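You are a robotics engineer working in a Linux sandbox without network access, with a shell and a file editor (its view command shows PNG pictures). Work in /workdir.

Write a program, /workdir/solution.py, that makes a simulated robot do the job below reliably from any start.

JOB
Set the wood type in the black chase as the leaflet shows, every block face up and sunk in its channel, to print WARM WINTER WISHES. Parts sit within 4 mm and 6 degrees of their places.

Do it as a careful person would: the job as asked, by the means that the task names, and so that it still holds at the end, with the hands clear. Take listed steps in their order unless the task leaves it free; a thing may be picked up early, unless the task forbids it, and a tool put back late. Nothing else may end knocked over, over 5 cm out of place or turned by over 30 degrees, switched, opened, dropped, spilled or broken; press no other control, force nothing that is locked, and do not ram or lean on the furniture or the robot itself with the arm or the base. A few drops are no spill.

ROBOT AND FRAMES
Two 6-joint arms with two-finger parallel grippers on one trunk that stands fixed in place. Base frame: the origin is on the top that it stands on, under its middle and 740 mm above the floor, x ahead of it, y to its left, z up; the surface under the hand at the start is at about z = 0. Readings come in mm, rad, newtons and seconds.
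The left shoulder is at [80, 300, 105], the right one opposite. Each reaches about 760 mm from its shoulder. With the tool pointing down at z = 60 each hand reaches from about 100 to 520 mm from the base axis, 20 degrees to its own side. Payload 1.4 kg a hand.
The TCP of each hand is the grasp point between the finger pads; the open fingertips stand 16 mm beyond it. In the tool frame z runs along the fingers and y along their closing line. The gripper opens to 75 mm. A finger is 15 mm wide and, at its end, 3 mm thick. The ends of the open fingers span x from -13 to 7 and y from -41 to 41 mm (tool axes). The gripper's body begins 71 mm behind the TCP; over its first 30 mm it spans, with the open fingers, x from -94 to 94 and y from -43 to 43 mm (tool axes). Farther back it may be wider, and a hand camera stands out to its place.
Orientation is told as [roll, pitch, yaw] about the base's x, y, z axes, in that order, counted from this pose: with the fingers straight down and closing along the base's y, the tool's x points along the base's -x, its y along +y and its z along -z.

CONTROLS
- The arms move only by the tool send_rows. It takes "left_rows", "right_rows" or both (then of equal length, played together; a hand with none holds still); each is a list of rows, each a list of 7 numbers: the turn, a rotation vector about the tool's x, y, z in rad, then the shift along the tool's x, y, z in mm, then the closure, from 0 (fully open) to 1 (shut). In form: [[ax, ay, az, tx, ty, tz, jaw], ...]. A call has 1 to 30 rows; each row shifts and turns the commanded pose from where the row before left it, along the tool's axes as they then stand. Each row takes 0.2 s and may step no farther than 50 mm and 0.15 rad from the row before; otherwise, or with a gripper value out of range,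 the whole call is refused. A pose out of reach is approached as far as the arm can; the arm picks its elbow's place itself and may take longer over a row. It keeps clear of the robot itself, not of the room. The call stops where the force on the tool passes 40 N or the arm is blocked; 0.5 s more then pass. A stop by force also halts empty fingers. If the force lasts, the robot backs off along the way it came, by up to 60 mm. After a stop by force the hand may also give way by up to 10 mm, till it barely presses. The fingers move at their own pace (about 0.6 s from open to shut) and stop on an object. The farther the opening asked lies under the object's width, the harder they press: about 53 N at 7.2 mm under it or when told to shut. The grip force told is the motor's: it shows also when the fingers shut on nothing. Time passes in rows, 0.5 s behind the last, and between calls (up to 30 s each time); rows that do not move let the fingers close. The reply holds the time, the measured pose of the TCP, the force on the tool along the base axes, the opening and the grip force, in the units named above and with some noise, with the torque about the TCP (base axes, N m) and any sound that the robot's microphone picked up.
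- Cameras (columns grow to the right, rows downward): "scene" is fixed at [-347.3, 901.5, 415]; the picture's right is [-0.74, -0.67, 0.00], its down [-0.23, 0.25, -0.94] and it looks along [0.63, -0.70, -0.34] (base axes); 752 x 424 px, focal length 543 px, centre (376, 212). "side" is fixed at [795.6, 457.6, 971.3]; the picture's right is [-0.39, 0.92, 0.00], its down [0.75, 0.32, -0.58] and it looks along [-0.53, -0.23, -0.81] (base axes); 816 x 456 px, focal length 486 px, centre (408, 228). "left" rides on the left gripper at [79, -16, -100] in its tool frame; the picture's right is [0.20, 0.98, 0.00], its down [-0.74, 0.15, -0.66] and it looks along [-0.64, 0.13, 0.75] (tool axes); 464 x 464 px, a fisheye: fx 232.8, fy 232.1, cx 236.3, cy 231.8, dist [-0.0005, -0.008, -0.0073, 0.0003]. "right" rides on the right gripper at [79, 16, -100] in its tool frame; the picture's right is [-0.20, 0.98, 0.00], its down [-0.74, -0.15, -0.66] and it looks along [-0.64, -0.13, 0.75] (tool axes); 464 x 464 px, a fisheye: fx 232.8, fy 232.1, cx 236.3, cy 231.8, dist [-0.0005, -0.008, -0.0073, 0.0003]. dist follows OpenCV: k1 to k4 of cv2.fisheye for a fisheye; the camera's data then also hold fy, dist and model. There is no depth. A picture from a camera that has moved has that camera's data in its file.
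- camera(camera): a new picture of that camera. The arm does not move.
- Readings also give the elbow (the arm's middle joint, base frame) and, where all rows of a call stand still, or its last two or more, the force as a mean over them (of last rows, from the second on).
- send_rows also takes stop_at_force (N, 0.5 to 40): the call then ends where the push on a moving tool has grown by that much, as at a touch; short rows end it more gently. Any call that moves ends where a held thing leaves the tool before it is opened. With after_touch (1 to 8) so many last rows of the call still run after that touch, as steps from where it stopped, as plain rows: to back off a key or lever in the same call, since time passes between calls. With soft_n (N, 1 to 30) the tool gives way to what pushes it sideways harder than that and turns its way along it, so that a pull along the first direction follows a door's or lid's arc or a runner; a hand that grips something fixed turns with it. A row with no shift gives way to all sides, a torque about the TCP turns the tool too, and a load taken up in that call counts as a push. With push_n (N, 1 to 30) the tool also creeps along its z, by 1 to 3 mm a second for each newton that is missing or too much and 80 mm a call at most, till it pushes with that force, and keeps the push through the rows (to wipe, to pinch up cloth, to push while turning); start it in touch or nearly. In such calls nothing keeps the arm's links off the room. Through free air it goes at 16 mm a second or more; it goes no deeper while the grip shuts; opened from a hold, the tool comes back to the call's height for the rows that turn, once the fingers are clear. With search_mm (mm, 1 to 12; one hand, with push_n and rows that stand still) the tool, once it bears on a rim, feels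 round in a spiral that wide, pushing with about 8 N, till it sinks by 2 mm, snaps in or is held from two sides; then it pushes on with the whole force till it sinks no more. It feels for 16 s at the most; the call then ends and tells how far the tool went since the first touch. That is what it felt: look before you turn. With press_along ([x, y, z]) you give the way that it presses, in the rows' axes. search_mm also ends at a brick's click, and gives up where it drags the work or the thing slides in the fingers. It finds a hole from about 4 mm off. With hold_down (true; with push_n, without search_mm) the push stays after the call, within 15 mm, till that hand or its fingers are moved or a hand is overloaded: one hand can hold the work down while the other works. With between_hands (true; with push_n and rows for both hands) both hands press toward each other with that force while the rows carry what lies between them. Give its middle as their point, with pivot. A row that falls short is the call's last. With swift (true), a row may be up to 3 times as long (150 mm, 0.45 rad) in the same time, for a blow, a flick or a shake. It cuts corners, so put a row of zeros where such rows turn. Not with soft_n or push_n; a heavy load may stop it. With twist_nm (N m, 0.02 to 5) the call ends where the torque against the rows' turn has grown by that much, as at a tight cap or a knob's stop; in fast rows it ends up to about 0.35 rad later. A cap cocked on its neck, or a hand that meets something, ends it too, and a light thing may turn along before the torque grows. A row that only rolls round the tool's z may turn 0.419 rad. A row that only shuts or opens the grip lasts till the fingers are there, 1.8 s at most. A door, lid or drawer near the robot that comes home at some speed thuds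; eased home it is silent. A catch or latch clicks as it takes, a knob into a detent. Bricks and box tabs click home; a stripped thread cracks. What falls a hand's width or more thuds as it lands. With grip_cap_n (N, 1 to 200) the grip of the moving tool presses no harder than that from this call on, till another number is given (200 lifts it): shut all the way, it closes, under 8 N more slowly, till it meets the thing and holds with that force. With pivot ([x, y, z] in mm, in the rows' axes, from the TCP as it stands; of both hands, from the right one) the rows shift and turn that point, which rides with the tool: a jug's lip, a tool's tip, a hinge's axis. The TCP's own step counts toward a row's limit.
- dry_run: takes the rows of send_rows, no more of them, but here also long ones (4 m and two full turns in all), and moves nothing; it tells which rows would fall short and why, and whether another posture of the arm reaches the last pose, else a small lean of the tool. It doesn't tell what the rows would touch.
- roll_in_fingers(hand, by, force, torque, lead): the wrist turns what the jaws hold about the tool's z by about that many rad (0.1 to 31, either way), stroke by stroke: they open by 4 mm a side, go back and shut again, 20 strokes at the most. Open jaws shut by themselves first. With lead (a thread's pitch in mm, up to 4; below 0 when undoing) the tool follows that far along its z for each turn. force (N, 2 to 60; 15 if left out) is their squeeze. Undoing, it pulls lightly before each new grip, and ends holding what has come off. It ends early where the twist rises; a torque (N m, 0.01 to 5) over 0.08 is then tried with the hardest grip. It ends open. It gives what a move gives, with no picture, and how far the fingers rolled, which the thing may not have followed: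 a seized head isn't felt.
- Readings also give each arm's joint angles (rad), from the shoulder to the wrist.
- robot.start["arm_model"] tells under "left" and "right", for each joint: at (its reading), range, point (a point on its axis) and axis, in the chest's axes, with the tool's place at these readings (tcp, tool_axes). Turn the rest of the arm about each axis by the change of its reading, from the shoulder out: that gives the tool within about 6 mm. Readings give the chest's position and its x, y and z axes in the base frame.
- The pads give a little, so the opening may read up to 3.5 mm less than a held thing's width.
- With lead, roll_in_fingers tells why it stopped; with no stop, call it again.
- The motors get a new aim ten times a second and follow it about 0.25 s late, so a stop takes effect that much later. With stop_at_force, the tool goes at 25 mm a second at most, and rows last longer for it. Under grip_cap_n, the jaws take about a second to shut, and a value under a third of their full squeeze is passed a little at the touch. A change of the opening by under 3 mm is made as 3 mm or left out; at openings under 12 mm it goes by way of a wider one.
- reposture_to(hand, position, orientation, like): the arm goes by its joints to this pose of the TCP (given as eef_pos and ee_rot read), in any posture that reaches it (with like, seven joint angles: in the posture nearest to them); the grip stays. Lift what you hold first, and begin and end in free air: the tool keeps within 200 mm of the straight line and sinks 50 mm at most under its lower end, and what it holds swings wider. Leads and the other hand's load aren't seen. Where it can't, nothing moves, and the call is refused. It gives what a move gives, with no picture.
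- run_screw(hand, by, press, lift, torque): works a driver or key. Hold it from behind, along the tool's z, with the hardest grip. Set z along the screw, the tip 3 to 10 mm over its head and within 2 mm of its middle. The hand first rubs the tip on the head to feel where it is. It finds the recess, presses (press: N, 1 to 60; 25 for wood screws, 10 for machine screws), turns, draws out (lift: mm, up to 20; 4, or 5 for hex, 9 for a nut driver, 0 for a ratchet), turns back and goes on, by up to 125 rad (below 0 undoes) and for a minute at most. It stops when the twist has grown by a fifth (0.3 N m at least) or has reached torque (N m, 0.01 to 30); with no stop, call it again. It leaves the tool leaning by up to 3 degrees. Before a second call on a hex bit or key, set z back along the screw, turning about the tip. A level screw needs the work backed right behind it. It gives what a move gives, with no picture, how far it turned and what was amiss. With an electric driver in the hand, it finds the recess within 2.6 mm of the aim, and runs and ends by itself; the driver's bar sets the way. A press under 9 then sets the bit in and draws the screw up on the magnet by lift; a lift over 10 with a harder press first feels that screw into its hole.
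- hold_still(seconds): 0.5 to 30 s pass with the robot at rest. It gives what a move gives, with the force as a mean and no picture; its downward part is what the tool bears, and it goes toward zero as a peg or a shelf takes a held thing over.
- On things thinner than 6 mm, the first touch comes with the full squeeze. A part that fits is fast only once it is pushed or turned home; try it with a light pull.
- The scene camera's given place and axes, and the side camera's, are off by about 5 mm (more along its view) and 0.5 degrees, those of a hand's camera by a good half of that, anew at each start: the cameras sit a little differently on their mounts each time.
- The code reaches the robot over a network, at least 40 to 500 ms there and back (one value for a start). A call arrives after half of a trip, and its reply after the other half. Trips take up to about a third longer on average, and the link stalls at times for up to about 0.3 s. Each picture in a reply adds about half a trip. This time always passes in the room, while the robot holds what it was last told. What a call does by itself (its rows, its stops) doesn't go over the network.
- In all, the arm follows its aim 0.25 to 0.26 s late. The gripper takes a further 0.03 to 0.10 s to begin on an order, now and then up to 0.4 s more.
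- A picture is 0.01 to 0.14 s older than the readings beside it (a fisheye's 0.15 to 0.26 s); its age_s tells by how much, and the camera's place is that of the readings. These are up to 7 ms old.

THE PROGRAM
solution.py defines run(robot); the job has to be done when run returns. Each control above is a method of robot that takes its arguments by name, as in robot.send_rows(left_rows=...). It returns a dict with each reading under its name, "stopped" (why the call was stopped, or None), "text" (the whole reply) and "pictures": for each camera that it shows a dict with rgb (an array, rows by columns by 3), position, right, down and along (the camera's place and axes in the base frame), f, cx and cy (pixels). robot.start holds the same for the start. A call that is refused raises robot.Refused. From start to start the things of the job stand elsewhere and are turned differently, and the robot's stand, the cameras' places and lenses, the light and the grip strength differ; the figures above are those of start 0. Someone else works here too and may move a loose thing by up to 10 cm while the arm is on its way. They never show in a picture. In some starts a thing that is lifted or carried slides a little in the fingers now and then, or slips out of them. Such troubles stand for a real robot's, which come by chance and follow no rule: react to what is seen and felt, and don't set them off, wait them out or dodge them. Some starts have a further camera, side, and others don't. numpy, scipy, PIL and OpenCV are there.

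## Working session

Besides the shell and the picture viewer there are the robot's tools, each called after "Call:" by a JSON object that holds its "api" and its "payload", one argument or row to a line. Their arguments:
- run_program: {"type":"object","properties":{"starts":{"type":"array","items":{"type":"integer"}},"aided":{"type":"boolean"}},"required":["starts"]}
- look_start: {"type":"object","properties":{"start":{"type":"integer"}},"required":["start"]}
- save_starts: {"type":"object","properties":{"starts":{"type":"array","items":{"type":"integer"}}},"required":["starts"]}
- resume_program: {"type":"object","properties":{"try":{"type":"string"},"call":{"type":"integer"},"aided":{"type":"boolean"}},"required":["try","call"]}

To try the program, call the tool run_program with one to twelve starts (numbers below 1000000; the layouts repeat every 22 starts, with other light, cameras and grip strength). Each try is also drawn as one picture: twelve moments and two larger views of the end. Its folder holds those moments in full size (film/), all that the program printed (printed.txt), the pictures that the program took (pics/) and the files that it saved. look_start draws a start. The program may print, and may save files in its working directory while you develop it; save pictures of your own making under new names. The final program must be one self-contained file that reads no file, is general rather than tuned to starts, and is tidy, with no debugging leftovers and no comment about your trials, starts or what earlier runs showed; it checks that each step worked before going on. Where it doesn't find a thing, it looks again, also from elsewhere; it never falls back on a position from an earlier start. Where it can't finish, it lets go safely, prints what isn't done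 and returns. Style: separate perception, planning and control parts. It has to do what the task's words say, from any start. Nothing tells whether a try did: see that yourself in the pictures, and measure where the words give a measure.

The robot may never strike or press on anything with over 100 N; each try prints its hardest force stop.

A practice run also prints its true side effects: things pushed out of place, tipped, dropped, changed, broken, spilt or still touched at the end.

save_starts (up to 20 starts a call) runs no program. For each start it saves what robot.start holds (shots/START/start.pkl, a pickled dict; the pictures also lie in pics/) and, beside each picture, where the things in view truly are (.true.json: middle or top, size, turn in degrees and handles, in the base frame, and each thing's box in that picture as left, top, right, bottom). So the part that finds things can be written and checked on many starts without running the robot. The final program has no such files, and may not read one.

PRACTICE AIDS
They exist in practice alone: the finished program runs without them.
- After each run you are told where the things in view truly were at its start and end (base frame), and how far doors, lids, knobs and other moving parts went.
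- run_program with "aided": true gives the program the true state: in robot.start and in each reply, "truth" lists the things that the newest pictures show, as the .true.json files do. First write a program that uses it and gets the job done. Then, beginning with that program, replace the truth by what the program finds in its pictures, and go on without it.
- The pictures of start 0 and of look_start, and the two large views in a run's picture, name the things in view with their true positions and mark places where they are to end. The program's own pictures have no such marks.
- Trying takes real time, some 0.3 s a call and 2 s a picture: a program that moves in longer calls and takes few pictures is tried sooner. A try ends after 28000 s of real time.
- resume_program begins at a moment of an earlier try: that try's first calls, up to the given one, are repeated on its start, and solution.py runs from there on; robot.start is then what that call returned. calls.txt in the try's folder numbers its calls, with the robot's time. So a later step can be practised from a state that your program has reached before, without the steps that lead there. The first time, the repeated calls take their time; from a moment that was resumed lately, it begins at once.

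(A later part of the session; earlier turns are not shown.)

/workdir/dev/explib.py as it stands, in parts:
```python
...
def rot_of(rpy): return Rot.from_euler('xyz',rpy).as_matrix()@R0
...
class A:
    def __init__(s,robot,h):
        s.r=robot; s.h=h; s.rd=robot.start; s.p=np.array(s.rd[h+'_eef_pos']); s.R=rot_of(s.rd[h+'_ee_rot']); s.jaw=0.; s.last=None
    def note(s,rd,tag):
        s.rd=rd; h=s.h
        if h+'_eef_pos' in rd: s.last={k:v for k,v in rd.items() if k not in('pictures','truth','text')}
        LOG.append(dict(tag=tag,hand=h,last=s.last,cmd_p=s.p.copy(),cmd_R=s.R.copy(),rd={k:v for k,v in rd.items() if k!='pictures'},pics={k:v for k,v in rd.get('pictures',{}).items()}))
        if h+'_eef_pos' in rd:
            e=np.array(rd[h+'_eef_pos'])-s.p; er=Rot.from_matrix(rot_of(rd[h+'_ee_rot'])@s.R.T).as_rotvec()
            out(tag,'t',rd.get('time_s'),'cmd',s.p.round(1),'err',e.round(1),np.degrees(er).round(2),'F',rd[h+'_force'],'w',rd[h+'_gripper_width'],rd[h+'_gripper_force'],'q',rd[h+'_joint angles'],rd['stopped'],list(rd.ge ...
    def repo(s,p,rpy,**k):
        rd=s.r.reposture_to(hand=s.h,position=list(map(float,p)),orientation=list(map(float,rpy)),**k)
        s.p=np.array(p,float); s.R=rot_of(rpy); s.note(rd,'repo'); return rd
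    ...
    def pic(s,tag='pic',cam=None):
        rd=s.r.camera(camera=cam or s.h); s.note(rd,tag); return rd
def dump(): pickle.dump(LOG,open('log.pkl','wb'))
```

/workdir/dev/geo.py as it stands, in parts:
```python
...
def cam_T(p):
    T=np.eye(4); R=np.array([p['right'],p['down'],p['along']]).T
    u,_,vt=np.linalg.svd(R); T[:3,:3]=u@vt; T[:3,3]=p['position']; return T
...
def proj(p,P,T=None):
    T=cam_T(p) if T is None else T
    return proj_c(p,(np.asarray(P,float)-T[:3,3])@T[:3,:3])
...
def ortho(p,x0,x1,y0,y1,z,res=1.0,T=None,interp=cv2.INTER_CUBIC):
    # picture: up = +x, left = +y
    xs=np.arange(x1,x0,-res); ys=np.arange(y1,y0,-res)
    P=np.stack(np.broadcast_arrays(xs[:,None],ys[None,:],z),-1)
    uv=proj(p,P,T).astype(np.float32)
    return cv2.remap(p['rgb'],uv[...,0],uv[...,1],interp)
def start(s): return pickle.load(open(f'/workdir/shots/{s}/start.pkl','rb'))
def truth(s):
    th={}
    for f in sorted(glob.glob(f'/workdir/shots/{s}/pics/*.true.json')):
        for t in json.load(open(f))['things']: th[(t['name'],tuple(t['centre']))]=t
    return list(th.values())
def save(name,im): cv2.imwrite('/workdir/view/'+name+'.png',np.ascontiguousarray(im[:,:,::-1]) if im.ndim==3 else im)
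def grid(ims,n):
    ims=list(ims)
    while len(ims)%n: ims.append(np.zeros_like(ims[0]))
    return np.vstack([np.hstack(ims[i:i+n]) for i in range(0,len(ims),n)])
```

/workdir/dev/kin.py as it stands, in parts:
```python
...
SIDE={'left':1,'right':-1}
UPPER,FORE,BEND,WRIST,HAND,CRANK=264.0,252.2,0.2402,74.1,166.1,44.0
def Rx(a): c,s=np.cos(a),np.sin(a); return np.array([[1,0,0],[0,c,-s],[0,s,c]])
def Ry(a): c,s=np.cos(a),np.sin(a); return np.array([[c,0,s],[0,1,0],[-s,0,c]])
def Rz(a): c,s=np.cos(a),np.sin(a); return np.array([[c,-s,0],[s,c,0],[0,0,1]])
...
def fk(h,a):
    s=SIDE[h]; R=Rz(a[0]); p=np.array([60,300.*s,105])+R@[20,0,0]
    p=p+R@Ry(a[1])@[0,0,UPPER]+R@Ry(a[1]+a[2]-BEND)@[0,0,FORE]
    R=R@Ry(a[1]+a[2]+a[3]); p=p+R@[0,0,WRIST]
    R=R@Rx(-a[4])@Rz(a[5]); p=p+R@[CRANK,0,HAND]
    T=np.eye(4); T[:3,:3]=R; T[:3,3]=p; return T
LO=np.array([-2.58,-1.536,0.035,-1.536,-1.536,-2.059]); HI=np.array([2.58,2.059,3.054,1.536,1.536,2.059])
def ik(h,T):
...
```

View /workdir/view/a.png

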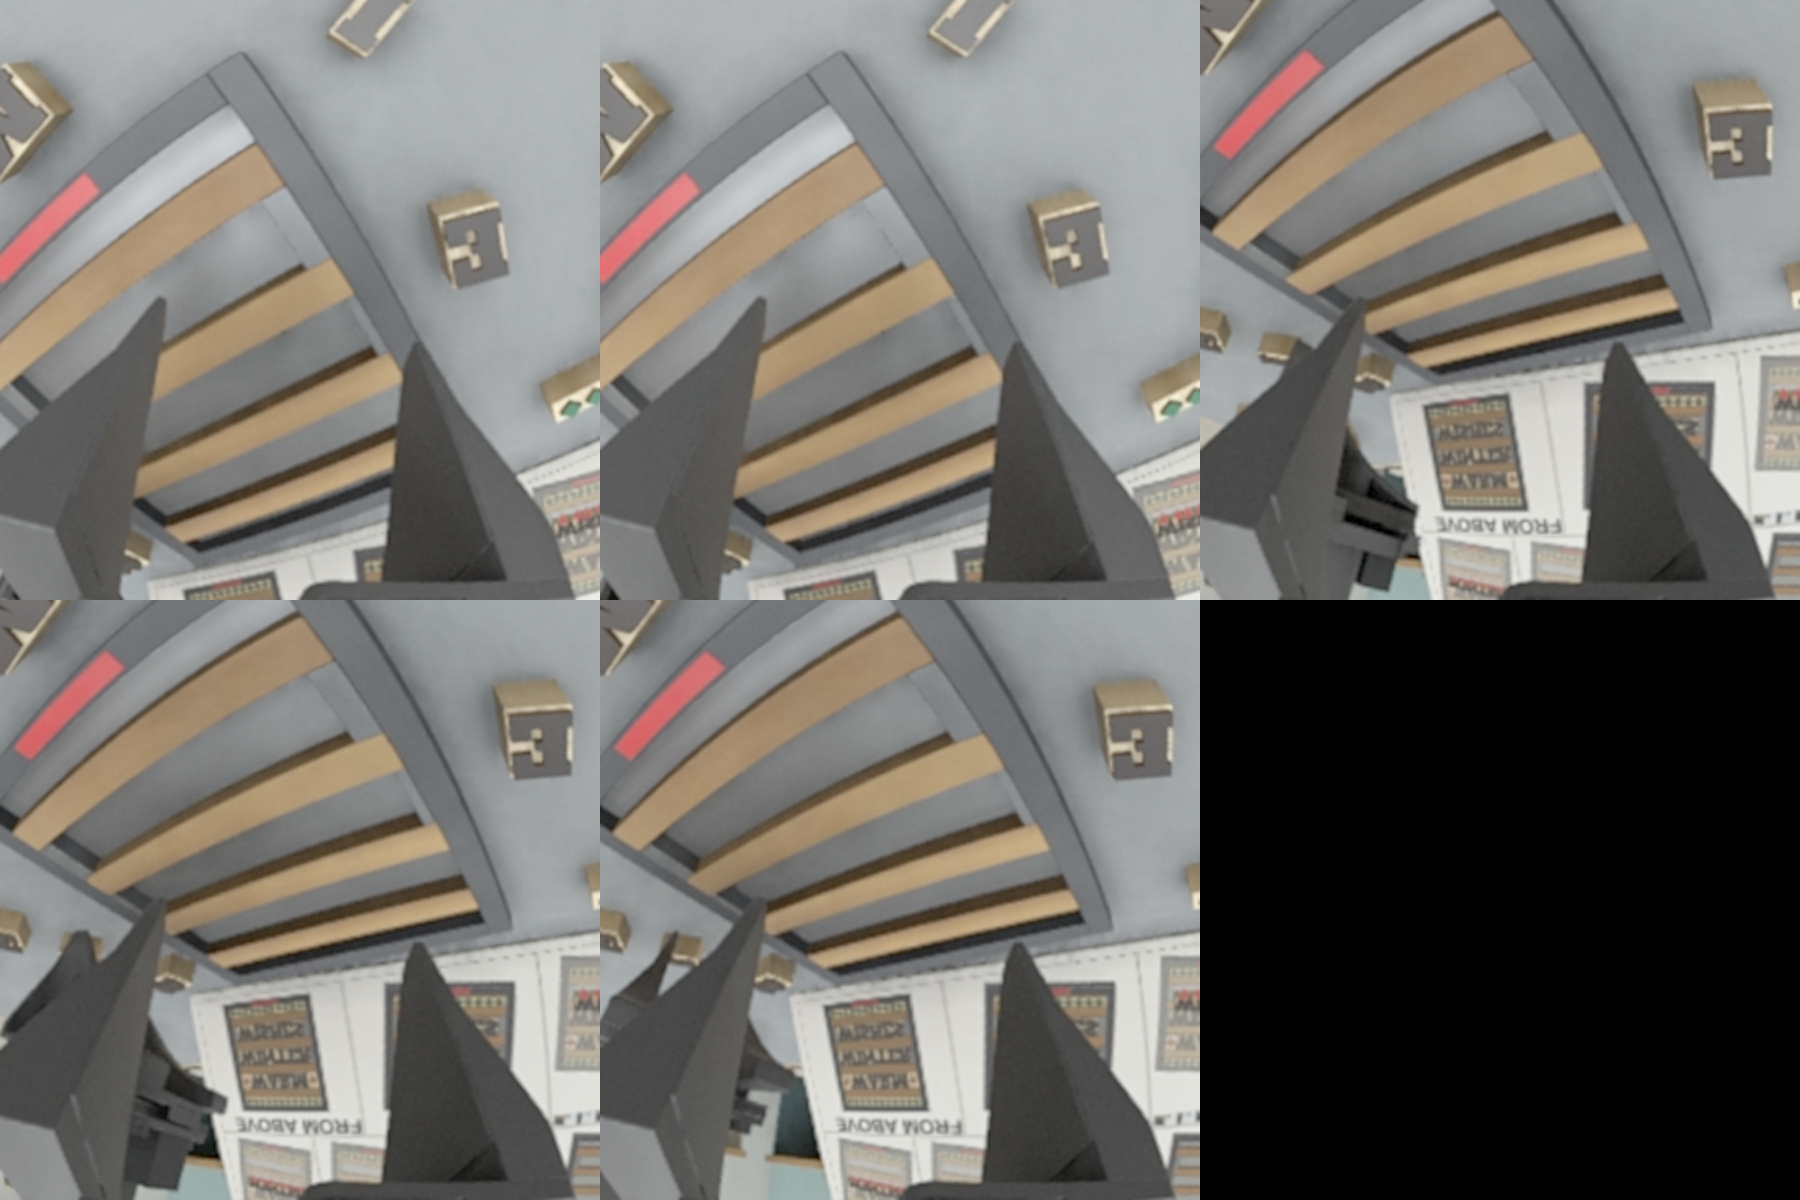

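View /workdir/view/b.png

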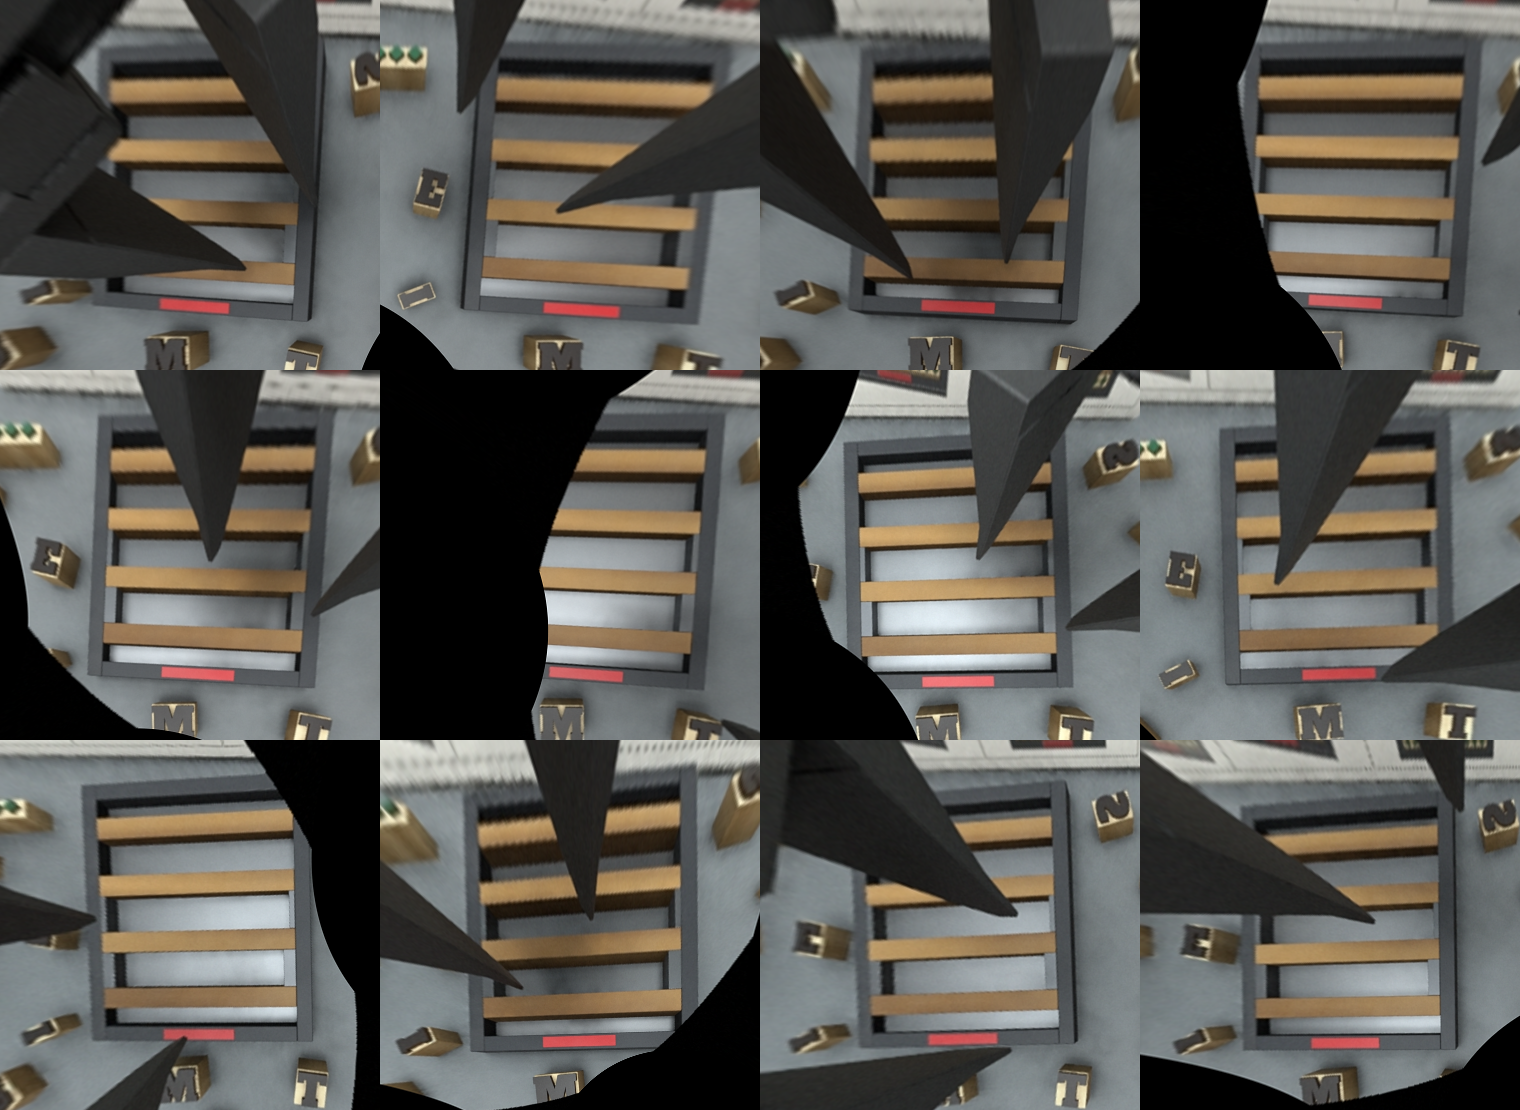

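```bash
cd /workdir/dev; cat > chasefit.py <<'E'
from geo import *
from kin import *
from scipy.optimize import least_squares
from scipy import ndimage as ndi
def se3(v):
    T=np.eye(4); T[:3,:3]=Rot.from_rotvec(v[3:6]).as_matrix(); T[:3,3]=v[:3]; return T
def vec(T): return np.r_[T[:3,3],Rot.from_matrix(T[:3,:3]).as_rotvec()]
inv=np.linalg.inv
D0=dict(X=127.,Y=109.,xi=115.,yi=97.,r1=18.,r2=38.,r3=75.,r4=95.,hr=14.,hf=14.,fl=1.,red=35.,s2=91.,s3=86.,hs=13.,rx0=116.,rx1=126.)
def boxes(d):
    B=[(-d['X'],-d['xi'],-d['Y'],d['Y'],d['hf']),(d['xi'],d['X'],-d['Y'],d['Y'],d['hf']),(-d['X'],d['X'],-d['Y'],-d['yi'],d['hf']),(-d['X'],d['X'],d['yi'],d['Y'],d['hf'])]
    for a,b in((d['r1'],d['r2']),(d['r3'],d['r4']),(-d['r2'],-d['r1']),(-d['r4'],-d['r3'])): B.append((a,b,-d['yi'],d['yi'],d['hr']))
    for s in(1,-1):
        B.append((-d['r1'],d['r1'],*sorted((s*d['s2'],s*d['yi'])),d['hs'])); B.append((-d['r3'],-d['r2'],*sorted((s*d['s3'],s*d['yi'])),d['hs']))
    B=np.array(B); return np.c_[B[:,0],B[:,2],np.zeros(len(B))],np.c_[B[:,1],B[:,3],B[:,4]]
def edges(d,full=True):
    # point, outward normal, tangent, kind
    P=[];N=[];Tn=[];K=[]
    def seg(a,b,n,k,m):
        a=np.array(a,float);b=np.array(b,float)
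        for t in (np.arange(m)+0.5)/m: P.append(a+(b-a)*t);N.append(n);Tn.append((b-a)/np.linalg.norm(b-a));K.append(k)
    for a,b in((d['r1'],d['r2']),(d['r3'],d['r4']),(-d['r2'],-d['r1']),(-d['r4'],-d['r3'])):
        seg((a,-82,d['hr']),(a,82,d['hr']),(-1,0,0),'rail',24); seg((b,-82,d['hr']),(b,82,d['hr']),(1,0,0),'rail',24)
        if full:
            seg((a,-80,d['fl']),(a,80,d['fl']),(-1,0,0),'foot',12); seg((b,-80,d['fl']),(b,80,d['fl']),(1,0,0),'foot',12)
        for s in(1,-1): seg((a+3,s*d['yi'],d['hr']),(b-3,s*d['yi'],d['hr']),(0,s,0),'end',5)
    for s in(1,-1):
        seg((-d['rx1']+2,s*d['red'],d['hf']),(-d['rx0']-2,s*d['red'],d['hf']),(0,s,0),'red',3)
    seg((-d['rx1'],-30,d['hf']),(-d['rx1'],30,d['hf']),(-1,0,0),'red',8); seg((-d['rx0'],-30,d['hf']),(-d['rx0'],30,d['hf']),(1,0,0),'red',8)
    if full:
      for s in(1,-1):
        for z,k in((d['hf'],'out'),(0,'outfoot')):
            seg((s*d['X'],-100,z),(s*d['X'],-42,z),(s,0,0),k,8);seg((s*d['X'],42,z),(s*d['X'],100,z),(s,0,0),k,8); seg((-115,s*d['Y'],z),(115,s*d['Y'],z),(0,s,0),k,24)
        for z,k in((d['hf'],'in'),(d['fl'],'infoot')):
            seg((s*d['xi'],-85,z),(s*d['xi'],-42,z),(-s,0,0),k,8);seg((s*d['xi'],42,z),(s*d['xi'],85,z),(-s,0,0),k,8)
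            seg((d['r2']+5,s*d['yi'],z),(d['r3']-5,s*d['yi'],z),(0,-s,0),k,6)
        for z,k in((d['hs'],'sp'),(d['fl'],'spfoot')):
            seg((-d['r1']+5,s*d['s2'],z),(d['r1']-5,s*d['s2'],z),(0,-s,0),k,6);seg((-d['r3']+5,s*d['s3'],z),(-d['r2']-5,s*d['s3'],z),(0,-s,0),k,6)
    return np.array(P),np.array(N,float),np.array(Tn),np.array(K)
def hidden(P,c,lo,hi):
    dd=(c-P)[:,None]; dd=np.where(np.abs(dd)<1e-9,1e-9,dd)
    t0=(lo[None]+0.05-P[:,None])/dd; t1=(hi[None]-0.05-P[:,None])/dd
    a=np.minimum(t0,t1).max(-1); b=np.maximum(t0,t1).min(-1)
    return ((a<b)&(b>0)).any(1)
def measure(p,T,d,rng,mask,full=True):
    P,N,Tn,K=edges(d,full); c=T[:3,3]; lo,hi=boxes(d)
    facing=((c-P)*N).sum(1)>0
    vis=~hidden(P+N*0.3+[0,0,.3],c,lo,hi)
    uv=proj(p,P,T); t=proj(p,P+Tn,T)-uv; t/=np.linalg.norm(t,axis=1)[:,None]; n=np.c_[-t[:,1],t[:,0]]
    isfoot=np.char.endswith(K,'foot')
    o=proj(p,P+N,T)-uv; n*=np.sign((o*n).sum(1))[:,None]
    hgt=np.abs(((proj(p,P+[0,0,12],T)-uv)*n).sum(1))
    vis&=~(isfoot&(~facing|(hgt<2*rng+1)))
    vis&=~(~isfoot&facing&(hgt<4)&~np.isin(K,['red','end']))
    vis&=~(np.isin(K,['out'])&facing)
    s=np.arange(-rng-1,rng+1.01,0.5)
    q=uv[:,None,None]+n[:,None,None]*s[None,:,None,None]+t[:,None,None]*np.array([-1,0,1])[None,None,:,None]
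    q=q.astype(np.float32).reshape(len(P),-1,2)
    img=(p['rgb']/255.).astype(np.float32)**GAMMA
    pr=cv2.remap(img,q[...,0],q[...,1],cv2.INTER_CUBIC).reshape(len(P),len(s),3,3).mean(2)
    m=cv2.remap(mask,q[...,0],q[...,1],cv2.INTER_NEAREST).min(1)>0
    g=pr[:,2:]-pr[:,:-2]; s=s[1:-1]; lum=g.sum(-1)/3; warm=g[...,0]-g[...,2]; red=g[...,0]-g[...,1]
    sc=np.zeros(g.shape[:2])
    for k in set(K):
        i=K==k
        if k=='rail': sc[i]=np.where(facing[i,None],-lum[i],-warm[i])
        elif k=='end': sc[i]=-warm[i]
        elif k=='red': sc[i]=-red[i]
        elif k in('in','sp'): sc[i]=np.where(facing[i,None],-lum[i],lum[i])
        else: sc[i]=lum[i]
    sc=ndi.gaussian_filter1d(sc,1,axis=1)
    j=sc.argmax(1); ok=vis&m&(j>0)&(j<len(s)-1); j=np.clip(j,1,len(s)-2); r=np.arange(len(P))
    a,b,c_=sc[r,j-1],sc[r,j],sc[r,j+1]; off=s[j]+0.5*0.5*(a-c_)/np.minimum(a-2*b+c_,-1e-9)
    ok&=b>0.015
    ok&=(((P-c)@T[:3,2])/np.linalg.norm(P-c,axis=1)>0.55)
    return np.where(ok)[0],(uv+n*off[:,None])[ok],n[ok]
GAMMA=1.0
def fit(p,T,d,mask,ranges=(14,9,6,4,3),full=False):
    for rng in ranges:
        f=full and rng<5
        i,uv,n=measure(p,T,d,rng,mask,f); P=edges(d,f)[0][i]
        if len(i)<20: return None,0,9
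        def res(v): return np.r_[((proj(p,P,T@se3(v))-uv)*n).sum(1),v[:3]/15,v[3:]/0.07]
        r=least_squares(res,np.zeros(6),loss='cauchy',f_scale=rng/6,x_scale=[1,1,1,.005,.005,.005])
        T=T@se3(r.x)
    e=r.fun[:-6]; return T,(np.abs(e)<0.8).sum(),np.median(np.abs(e))
def coarse(p,T,d,mask):
    best=(-1e9,)
    q=dict(p); f=p['rgb'].astype(np.float32); w=np.clip(((f[...,0]-f[...,2])/(f.sum(-1)+30)-0.05)*8,0,1)*(f[...,0]>90)-0.3
    rd=np.clip(((f[...,0]-f[...,1])/(f.sum(-1)+30)-0.1)*8,0,1)
    q['rgb']=np.dstack([w,rd,rd]).astype(np.float32)*(mask[...,None]>0)
    for yaw in np.radians(np.arange(-6,6.1,2)):
        T2=se3([0,0,0,0,0,yaw])@T
        o=ortho(q,-180,180,-170,170,14,2,T2,cv2.INTER_LINEAR)
        xs=np.arange(130,-130,-2.)[:,None]; ys=np.arange(110,-110,-2.)[None]
        ax=np.abs(xs); tw=((((ax>d['r1'])&(ax<d['r2']))|((ax>d['r3'])&(ax<d['r4'])))&(np.abs(ys)<d['yi']))-0.3
        tr=((xs<-d['rx0'])&(xs>-d['rx1'])&(np.abs(ys)<35))*3.
        c=cv2.matchTemplate(o[...,0].copy(),tw.astype(np.float32),cv2.TM_CCORR)+cv2.matchTemplate(o[...,1].copy(),tr.astype(np.float32),cv2.TM_CCORR)
        i,j=np.unravel_index(c.argmax(),c.shape)
        if c.max()>best[0]: best=(c.max(),se3([-(50-2*i),-(60-2*j),0,0,0,0])@T2)
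    return best[1]
def hand_mask(pics):
    a=np.array([p['rgb'].mean(-1) for p in pics]); m=(np.percentile(a,85,axis=0)>0.72*np.median(a[:,100:180,180:280].reshape(len(a),-1).mean(1)))
    m=ndi.binary_opening(m,iterations=2); m=ndi.binary_erosion(m,iterations=4); m[335:]=0
    return m.astype(np.uint8)
E
cat > f1.py <<'E'
from chasefit import *
L=pickle.load(open('/workdir/runs/005_start12/log.pkl','rb'))
out=[]; ims=[]
C=se3([340,20,0,0,0,0]); masks={}
for h in('left','right'):
    E=[l for l in L if l['tag']=='pic' and l['hand']==h]
    mask=masks[h]=hand_mask([l['pics'][h] for l in E])
    for l in E:
        p=l['pics'][h]; T0=inv(C)@cam_T(p); T=coarse(p,T0,D0,mask); T,n,e=fit(p,T,D0,mask)
        if T is None: continue
        out.append(dict(h=h,p=p,T=T,n=n,e=e,last=l['last'],cmd_p=l['cmd_p'],cmd_R=l['cmd_R']))
print([(o['n'],round(o['e'],2)) for o in out][::4])
d=dict(D0); keys=[k for k in d if k not in('r4',)]
for it in range(4):
    good=[o for o in out if o['n']>60]
    M=[measure(o['p'],o['T'],d,4 if it<2 else 3,masks[o['h']],True) for o in good]
    # alternate with Schur complement
    for inner in range(3):
        P0=edges(d)[0]; dP=np.array([edges({**d,k:d[k]+0.01})[0]-P0 for k in keys])/0.01
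        H=np.eye(len(keys))*0.01; g=np.zeros(len(keys)); st=[]; allr=[]
        for o,(i,uv,n) in zip(good,M):
            f=lambda P,T:((proj(o['p'],P,T)-uv)*n).sum(1)
            r=f(P0[i],o['T']); A=np.array([(f(P0[i],o['T']@se3(e*1e-4))-r)/1e-4 for e in np.eye(6)]).T
            B=np.array([(f(P0[i]+x[i]*0.01,o['T'])-r)/0.01 for x in dP]).T
            w=1/(1+(r/(1.5 if it==0 else 0.5))**2); Ai=inv(A.T@(A*w[:,None])+np.eye(6)*1e-4); AB=A.T@(B*w[:,None])
            H+=B.T@(B*w[:,None])-AB.T@Ai@AB; g+=B.T@(w*r)-AB.T@Ai@A.T@(w*r); st.append((Ai,AB,A.T@(w*r))); allr.append(r)
        x=-np.linalg.solve(H,g)
        for k,v in zip(keys,x): d[k]+=v
        for o,(Ai,AB,ar) in zip(good,st): o['T']=o['T']@se3(-Ai@(ar+AB@x))
    print(len(good),np.median(np.abs(np.concatenate(allr))).round(3),{k:round(float(v),2) for k,v in d.items()})
K=edges(d)[3]
for k in sorted(set(K)):
    r=np.concatenate([r[K[m[0]]==k] for r,m in zip(allr,M)]); print(k,len(r),np.median(r).round(2),np.median(np.abs(r)).round(2),end='; ')
pickle.dump((good,d,masks),open('fit12.pkl','wb'))
for o,m in list(zip(good,M))[::14][:6]:
    im=cv2.resize(o['p']['rgb'],None,fx=1.4,fy=1.4)
    for u in proj(o['p'],edges(d)[0][m[0]],o['T']): cv2.circle(im,tuple(np.int32(((u+.5)*1.4-.5)*16)),14,(0,255,0),-1,16,4)
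    im[cv2.resize(masks[o['h']],im.shape[:2])==0]//=2
    ims.append(im[:480])
save('a',grid(ims,3))
E
time python3 f1.py
```

```text
[(np.int64(126), np.float64(0.22)), (np.int64(130), np.float64(0.1)), (np.int64(193), np.float64(0.22)), (np.int64(156), np.float64(0.29)), (np.int64(187), np.float64(0.24)), (np.int64(161), np.float64(0.24)), (np.int64(171), np.float64(0.26)), (np.int64(173), np.float64(0.36)), (np.int64(146), np.float64(0.2)), (np.int64(153), np.float64(0.24)), (np.int64(213), np.float64(0.27)), (np.int64(197), np.float64(0.26)), (np.int64(129), np.float64(0.17)), (np.int64(159), np.float64(0.21)), (np.int64(167), np.float64(0.2)), (np.int64(134), np.float64(0.13)), (np.int64(160), np.float64(0.22)), (np.int64(69), np.float64(0.13)), (np.int64(174), np.float64(0.31)), (np.int64(140), np.float64(0.17))]
80 0.118 {'X': 129.17, 'Y': 113.62, 'xi': 113.88, 'yi': 98.49, 'r1': 18.22, 'r2': 38.38, 'r3': 74.8, 'r4': 95.0, 'hr': 13.45, 'hf': 13.52, 'fl': 1.47, 'red': 36.2, 's2': 92.85, 's3': 86.47, 'hs': 13.48, 'rx0': 116.25, 'rx1': 126.9}
80 0.109 {'X': 129.24, 'Y': 113.78, 'xi': 113.92, 'yi': 98.51, 'r1': 18.22, 'r2': 38.38, 'r3': 74.81, 'r4': 95.0, 'hr': 13.45, 'hf': 13.39, 'fl': 1.49, 'red': 36.2, 's2': 92.91, 's3': 86.51, 'hs': 13.45, 'rx0': 116.24, 'rx1': 126.89}
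80 0.108 {'X': 129.24, 'Y': 113.79, 'xi': 113.93, 'yi': 98.51, 'r1': 18.22, 'r2': 38.38, 'r3': 74.81, 'r4': 95.0, 'hr': 11.71, 'hf': 11.62, 'fl': -0.16, 'red': 36.19, 's2': 92.87, 's3': 86.47, 'hs': 11.75, 'rx0': 116.25, 'rx1': 126.89}
80 0.108 {'X': 129.24, 'Y': 113.79, 'xi': 113.93, 'yi': 98.51, 'r1': 18.22, 'r2': 38.38, 'r3': 74.81, 'r4': 95.0, 'hr': 11.28, 'hf': 11.19, 'fl': -0.59, 'red': 36.19, 's2': 92.87, 's3': 86.46, 'hs': 11.33, 'rx0': 116.25, 'rx1': 126.89}
end 2299 -0.02 0.09; foot 723 0.03 0.09; in 1901 -0.05 0.11; infoot 520 0.09 0.18; out 3382 0.02 0.11; outfoot 20 -0.06 0.28; rail 9894 -0.02 0.1; red 1258 -0.03 0.31; sp 1122 -0.01 0.17; spfoot 372 -0.07 0.1; 
real	0m16.735s
user	0m16.179s
sys	0m0.648s
```

View /workdir/view/a.png

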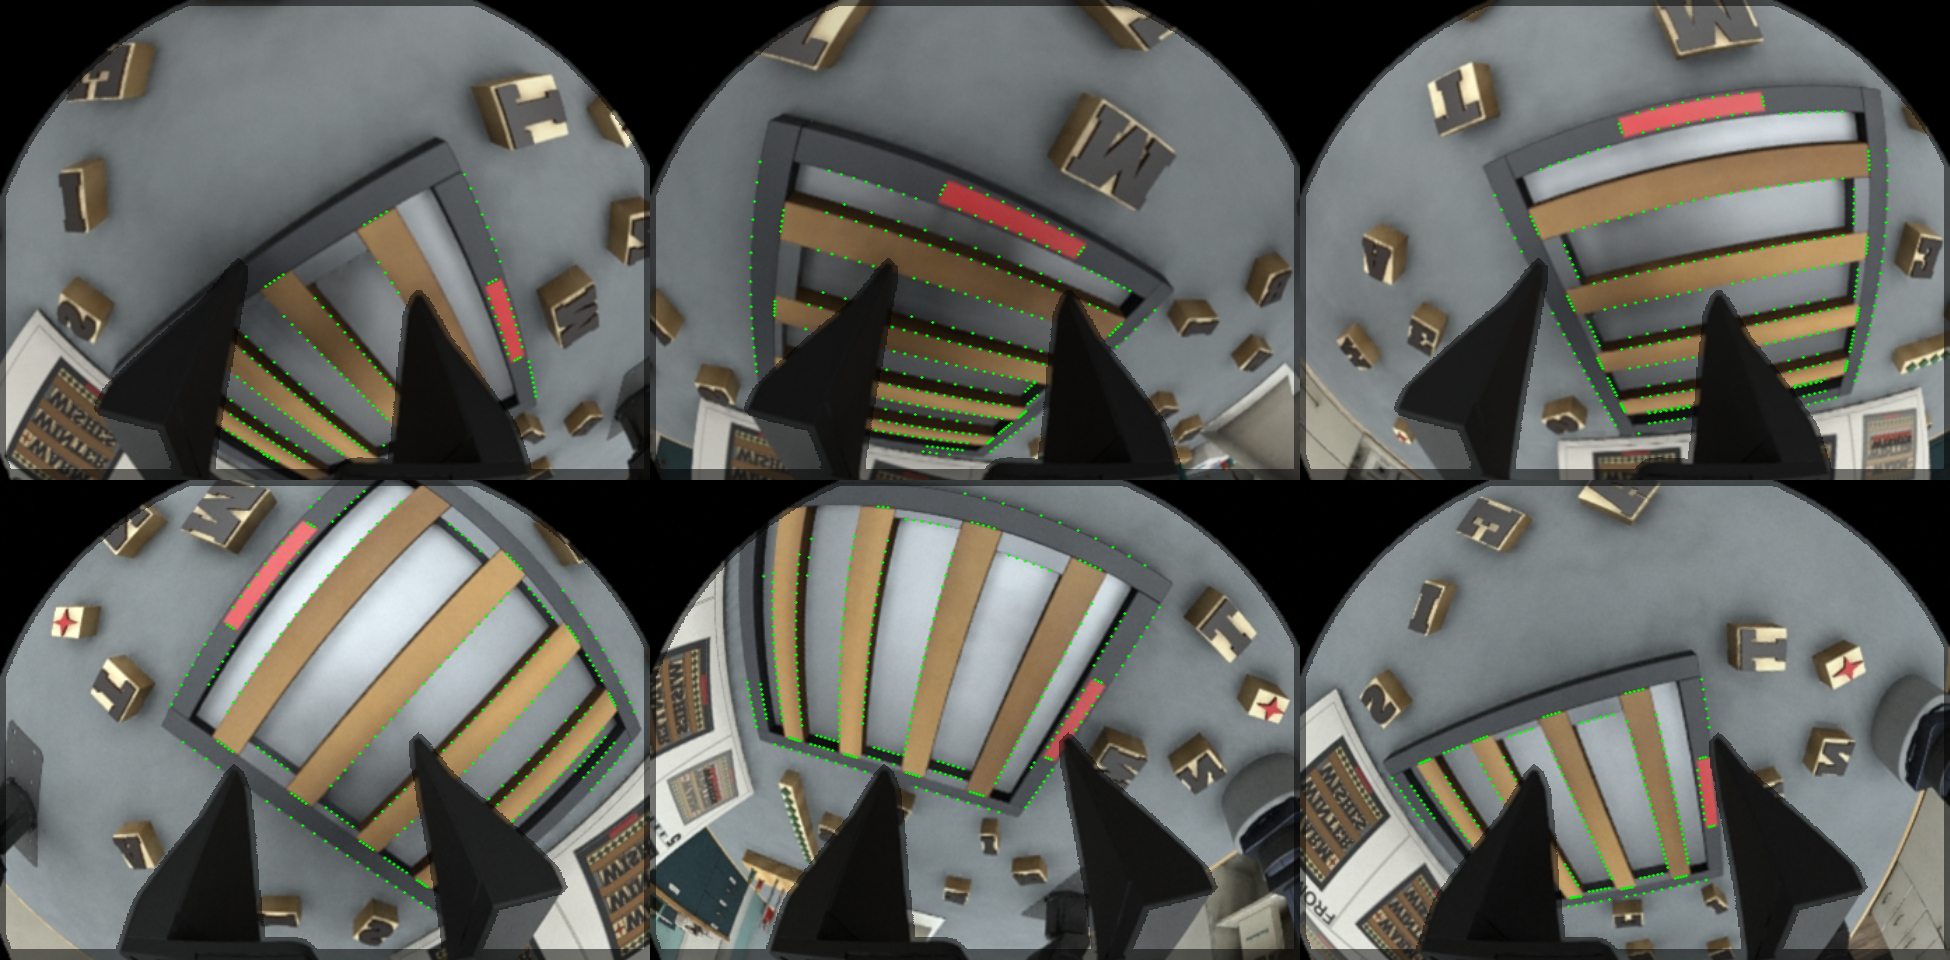

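```bash
cd /workdir/dev; cat > f2.py <<'E'
from chasefit import *
np.set_printoptions(linewidth=200,suppress=True,precision=2)
good,d,masks=pickle.load(open('fit12.pkl','rb'))
R0=np.diag([-1.,1,-1])
def Tof(p,rpy): T=np.eye(4);T[:3,:3]=Rot.from_euler('xyz',rpy).as_matrix()@R0;T[:3,3]=p; return T
X={}
for h in SIDE:
    xs=[vec(inv(Tof(o['last'][h+'_eef_pos'],o['last'][h+'_ee_rot']))@cam_T(o['p'])) for o in good if o['h']==h]
    X[h]=se3(np.mean(xs,0)); print(h,np.mean(xs,0).round(4).tolist(),np.std(xs,0).round(4).tolist())
def frames(h,a):
    s=SIDE[h]; R=Rz(a[0]); p0=np.array([60,300.*s,105]); p1=p0+R@[20,0,0]
    p2=p1+R@Ry(a[1])@[0,0,UPPER]; p3=p2+R@Ry(a[1]+a[2]-BEND)@[0,0,FORE]
    R4=R@Ry(a[1]+a[2]+a[3]); p4=p3+R4@[0,0,WRIST]; R6=R4@Rx(-a[4])@Rz(a[5])
    return [p0,p1,p2,p3,p4,p4],[R[:,2],R[:,1],R[:,1],R[:,1],-R4[:,0],R6[:,2]],[((p1+p2)/2,1.5,1),((p2+p3)/2,1.0,2),(p3,0.45,3),(p4,0.4,4),(p4+R6@[8,0,70],0.7,5)]
def grav(h,a):
    P,A,M=frames(h,a)
    return np.array([sum(np.cross(c-P[j],[0,0,-9.81*m])@A[j] for c,m,k in M if k>=j)/1000 for j in range(6)])
for o in good:
    h=o['h']; o['q']=ik(h,cam_T(o['p'])@inv(X[h])); o['g']=grav(h,o['q'])
    T=np.eye(4);T[:3,:3]=o['cmd_R'];T[:3,3]=o['cmd_p']; o['lag']=ik(h,T)-o['q']
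print('lag (mrad)'); print((np.array([o['lag'] for o in good[:12]])*1000).round(1))
print('grav',np.array([o['g'] for o in good]).mean(0),np.array([o['g'] for o in good]).std(0))
def run(feat,name,show=False):
    nf=len(feat(good[0]))
    def res(x,raw=False):
        C=se3([340+x[0],20+x[1],x[2],0,0,x[3]]); sc=1+x[4]; r=[]
        for o in good:
            h=o['h']; y=x[5:].reshape(2,-1)[int(h=='right')]
            T=fk(h,o['q']+(y[6:].reshape(nf,6)*feat(o)).sum(0))@X[h]@se3(y[:6])
            M=o['T'].copy(); M[:3,3]*=sc; E=vec(inv(C@M)@T); r.append(np.r_[E[:3],np.degrees(E[3:])])
        r=np.array(r)
        if raw: return r
        y=x[5:].reshape(2,-1)
        return np.r_[(r/[.3,.3,.3,.1,.1,.1]).ravel(),y[:,:3].ravel()/3,y[:,3:6].ravel()/.006,y[:,6:].ravel()/0.05]
    x=least_squares(res,np.zeros(5+2*(6+6*nf)),loss='soft_l1',x_scale='jac',max_nfev=15).x; r=res(x,True)
    print(name,'rms',r.std(0),'mad',np.median(np.abs(r),0),'chase',x[:3],np.degrees(x[3]).round(2),'scale',round(1+x[4],4))
    for y in x[5:].reshape(2,-1): print('  cam',y[:3],np.degrees(y[3:6])); print('  ',str(np.degrees(y[6:].reshape(nf,6))).replace('\n',''))
one=np.ones(6)
if __name__=='__main__':
    run(lambda o:[one],'offset')
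    run(lambda o:[one,o['g']],'offset+grav')
    run(lambda o:[one,o['g'],np.sign(o['lag'])],'offset+grav+lag')
    run(lambda o:[one,o['g'],np.sign(o['lag']),np.tanh(o['g']/0.02)*[0,0,0,1,1,1],o['q']],'offset+grav+lag+signg+gain')
E
time python3 f2.py
```

```text
left [78.7633, -16.4288, -100.3929, -0.5987, -0.4898, 1.3048] [0.2456, 0.2831, 0.1583, 0.0018, 0.0014, 0.0011]
right [78.7954, 16.3396, -100.0799, -0.5133, -0.6334, 1.691] [0.2081, 0.2298, 0.1804, 0.0011, 0.0018, 0.0009]
lag (mrad)
[[-11.1  10.9 -10.2  -4.6  -3.8 -19.1]
 [  5.5  -7.5   1.7   3.8  -5.1   9.9]
 [ -8.2  13.6 -11.7  -3.6  13.    4.8]
 [  2.2  -7.2 -13.3  18.6 -10.5  -3.5]
 [  7.5  27.9 -49.4  35.5  10.4  -8.1]
 [ -4.   -8.4  -6.2  -0.8  -5.7   9.4]
 [  1.4 -14.5   4.4  -3.7  -6.6 -16.3]
 [ -8.7 -11.9  -9.5  -6.4  10.7   3.8]
 [ -5.1  -8.2   4.5  13.2   8.6 -12. ]
 [ -1.6   6.3  -7.9  -0.5  -6.7 -18.7]
 [ -4.6  18.  -20.7   7.2  -0.4   4.3]
 [  2.6 -11.5   1.6  11.   10.  -15.5]]
grav [0.   8.72 5.07 0.04 0.01 0.  ] [0.   1.5  0.17 0.16 0.07 0.  ]
offset rms [0.75 1.   0.97 0.2  0.22 0.16] mad [0.38 0.65 0.55 0.14 0.15 0.1 ] chase [-5.02  6.24  8.88] 1.23 scale 0.9789
  cam [ 0.74  0.43 -0.18] [-0.19  0.04  0.08]
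   [[ 1.73  0.57 -0.14  2.3   0.63 -3.04]]
  cam [3.31 2.02 2.04] [-0.5   0.07 -0.01]
   [[ 0.31 -0.33  0.24 -1.32  1.99  0.49]]
offset+grav rms [0.71 0.93 0.85 0.17 0.2  0.15] mad [0.36 0.61 0.58 0.11 0.11 0.1 ] chase [-5.84  6.57  7.48] 1.35 scale 0.9799
  cam [ 0.67 -0.92  1.43] [-0.12  0.17  0.08]
   [[ 1.67 -0.44 -1.51  2.32  0.61 -3.12] [ 0.    0.09  0.29  0.55  1.21 -2.05]]
  cam [3.26 0.8  3.38] [-0.46  0.05 -0.02]
   [[ 0.42 -0.98 -3.25 -1.27  2.    0.48] [-0.    0.06  0.69  0.14  1.24  0.87]]
offset+grav+lag rms [0.64 0.82 0.72 0.16 0.18 0.13] mad [0.3  0.64 0.44 0.1  0.09 0.07] chase [-5.67  6.96  9.21] 1.41 scale 0.9773
  cam [-0.47 -0.04  1.07] [-0.18  0.49 -0.28]
   [[ 1.72 -0.36 -0.26  2.41  0.58 -2.63] [-0.    0.08  0.03  0.76  0.62 -4.3 ] [-0.14 -0.   -0.04  0.   -0.06 -0.06]]
  cam [3.51 1.58 3.06] [-0.5   0.02  0.02]
   [[ 0.41 -0.87 -0.88 -1.12  2.03  0.36] [-0.    0.06  0.17  0.42  0.43 -0.89] [-0.1  -0.04  0.   -0.05 -0.08 -0.03]]
offset+grav+lag+signg+gain rms [0.72 0.87 0.72 0.15 0.19 0.12] mad [0.44 0.52 0.42 0.09 0.09 0.06] chase [-4.3   5.58  5.46] 1.26 scale 0.9798
  cam [-2.78 -0.22  0.61] [-0.21  1.2  -1.12]
   [[ 1.67  0.5  -0.05  0.82  0.57 -1.4 ] [ 0.    0.04  0.02  0.87  0.05  0.01] [-0.14 -0.   -0.03 -0.06 -0.04 -0.05] [ 0.   -0.   -0.    0.1  -0.02 -0.19] [-0.04  0.   -0.04  0.81 -0.54 -0.01]]
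  cam [ 4.   -0.16  4.49] [-0.57 -0.09  0.19]
   [[-0.16 -0.53  0.18 -1.    2.02  0.02] [ 0.   -0.01  0.06  0.22 -1.62  0.22] [-0.12 -0.04  0.01 -0.05 -0.06 -0.03] [-0.   -0.    0.    0.07  0.03  0.1 ] [ 0.34  0.52 -0.1  -0.29 -1.07  0.01]]
real	0m42.368s
user	0m46.728s
sys	0m0.111s
```

```bash
cd /workdir; cat >> dev/explib.py <<'E'
def Tof(p,R): T=np.eye(4);T[:3,:3]=R;T[:3,3]=p; return T
def okT(h,T):
    a=ik(h,T)
    return a is not None and (a>LO+0.05).all() and (a<HI-0.05).all()
def jgo(a,T1,still=3,tag='go',jaw=None,zmin=None):
    h=a.h; q0,q1=ik(h,Tof(a.p,a.R)),ik(h,T1); rows=[]; z0=a.p[2]
    if jaw is not None: a.jaw=jaw
    m=int(np.abs(q1-q0).max()/0.3)+1
    for k in range(1,m+1):
        T=fk(h,q0+(q1-q0)*k/m); T[2,3]=z0+(T1[2,3]-z0)*k/m
        if zmin and k<m: T[2,3]=max(T[2,3],zmin)
        rows+=a.rows(T[:3,3],T[:3,:3],step=40,rs=0.14)
    rows+=[[0]*6+[a.jaw]]*still
    for i in range(0,len(rows),30): rd=a.r.send_rows(**{h+'_rows':rows[i:i+30]})
    a.note(rd,tag); return rd
def qread(a): return ik(a.h,Tof(a.last[a.h+'_eef_pos'],rot_of(a.last[a.h+'_ee_rot'])))
E
cat dev/kin.py dev/explib.py > solution.py; cat >> solution.py <<'E'
def run(robot):
    arms={h:A(robot,h) for h in('left','right')}
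    rng=np.random.default_rng(0)
    try:
        for h,a in arms.items(): a.repo([250,SIDE[h]*330,140],[0,0,0])
        a=arms['left']
        T=Tof([340,20,70],rot_of([0,0,-1.57])); jgo(a,T); q0=ik('left',T)
        for i in range(4): a.note(robot.hold_still(seconds=0.5),'hold')
        # staircase of all joints together
        for d in list(range(2,32,3))+list(range(26,-32,-3))+list(range(-26,10,3)):
            jgo(a,fk('left',q0+np.array([1,1,-1,1,1,1])*d*1e-3),still=0,tag='stair %d'%d)
            if d%4==1: a.pic('stairpic')
        a.note(robot.hold_still(seconds=10),'hold')
        # decaying dither
        for rep in range(4):
            jgo(a,fk('left',q0+rng.normal(size=6)*0.03),still=0)
            rows=[]
            for k,amp in enumerate(np.linspace(0.035,0,16)):
                T=fk('left',q0+np.array([.6,.6,-.6,1,1,1])*amp*(-1)**k); rows+=a.rows(T[:3,3],T[:3,:3],step=50,rs=0.15)*1
                if rep>=2 and k<14: rows+=[[0]*7]
            a.note(robot.send_rows(left_rows=rows),'dither')
        # close views of blocks
        for t in robot.start['truth']+[dict(centre=c,name='x',yaw=0) for c in EXTRA]:
            c=np.array(t['centre']); h='left' if c[1]>20 else 'right'; a=arms[h]; n=0
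            other=arms['right' if h=='left' else 'left']
            if abs(other.p[1])<250 or other.p[2]<120: jgo(other,Tof([250,SIDE[other.h]*330,140],rot_of([0,0,0])),zmin=90)
            if c[0]>480 or np.hypot(c[0],c[1])<190: continue
            for tr in range(200):
                R=rot_of([0,0,np.arctan2(c[1]-300*SIDE[h],c[0]-60)+rng.uniform(-1.2,1.2)])
                T=Tof(np.array([c[0],c[1],52])-R@[[75,40,10][n],0,0],R)
                if okT(h,T) and T[0,3]<(440 if abs(T[1,3])<330 else 500) and abs(T[1,3])<440:
                    jgo(a,T,zmin=70); a.pic('block'); n+=1
                    if n==3: break
        L,R=arms['left'],arms['right']
        for h,a in arms.items(): jgo(a,Tof([250,SIDE[h]*330,140],rot_of([0,0,0])),zmin=90)
        jgo(R,Tof([330,-100,70],rot_of([0,0,0])),jaw=0.5)
        jgo(L,Tof([330,0,130],rot_of([0,-0.9,-1.1]))); L.pic('finger')
        jgo(R,Tof([330,-100,70],rot_of([0,0,0])),jaw=1); L.pic('finger')
        jgo(R,Tof([330,-100,70],rot_of([0,0,0.45])),jaw=1); L.pic('finger')
        jgo(R,Tof([330,-100,70],rot_of([0,0,1.9])),jaw=0.5); L.pic('finger')
    finally: dump()
EXTRA=[]
E
cd dev; python3 - <<'E'
from chasefit import *
good,d,masks=pickle.load(open('fit12.pkl','rb'))
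s=start(12)
im=ortho(s['pictures']['side'],0,650,-500,600,20,res=1); im2=ortho(s['pictures']['scene'],0,650,-500,600,20,res=1)
for t in truth(12):
    for i in(im,im2): cv2.circle(i,(int(600-t['centre'][1]),int(650-t['centre'][0])),25,(255,0,255),1)
save('a',im)
E
```

```text
(no output)
```

View /workdir/view/a.png

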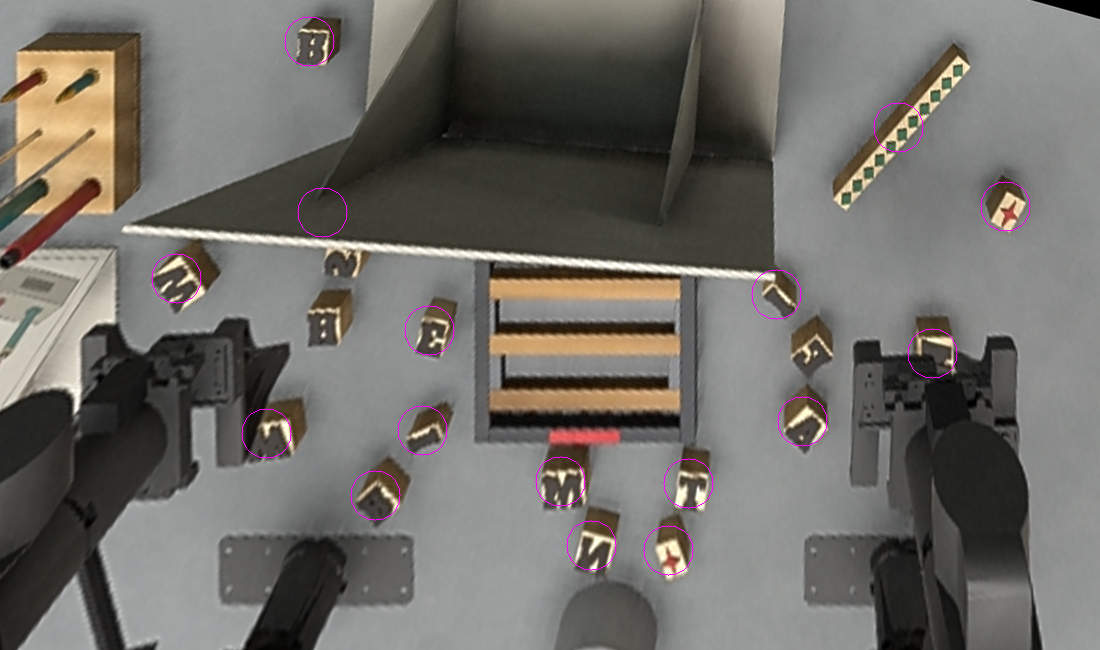

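```bash
cd /workdir; sed -i 's/^EXTRA=\[\]/EXTRA=[[323,274,12],[390,257,12],[298,-210,12],[430,-125,12]]/; s/np.hypot(c\[0\],c\[1\])<190/False/; s/and abs(T\[1,3\])<440:/and abs(T[1,3])<440 and np.hypot(T[0,3],T[1,3])>135:/' solution.py; grep -n "135\|EXTRA" solution.py | cut -c1-150
```

```text
102:        for t in robot.start['truth']+[dict(centre=c,name='x',yaw=0) for c in EXTRA]:
110:                if okT(h,T) and T[0,3]<(440 if abs(T[1,3])<330 else 500) and abs(T[1,3])<440 and np.hypot(T[0,3],T[1,3])>135:
121:EXTRA=[[323,274,12],[390,257,12],[298,-210,12],[430,-125,12]]
```

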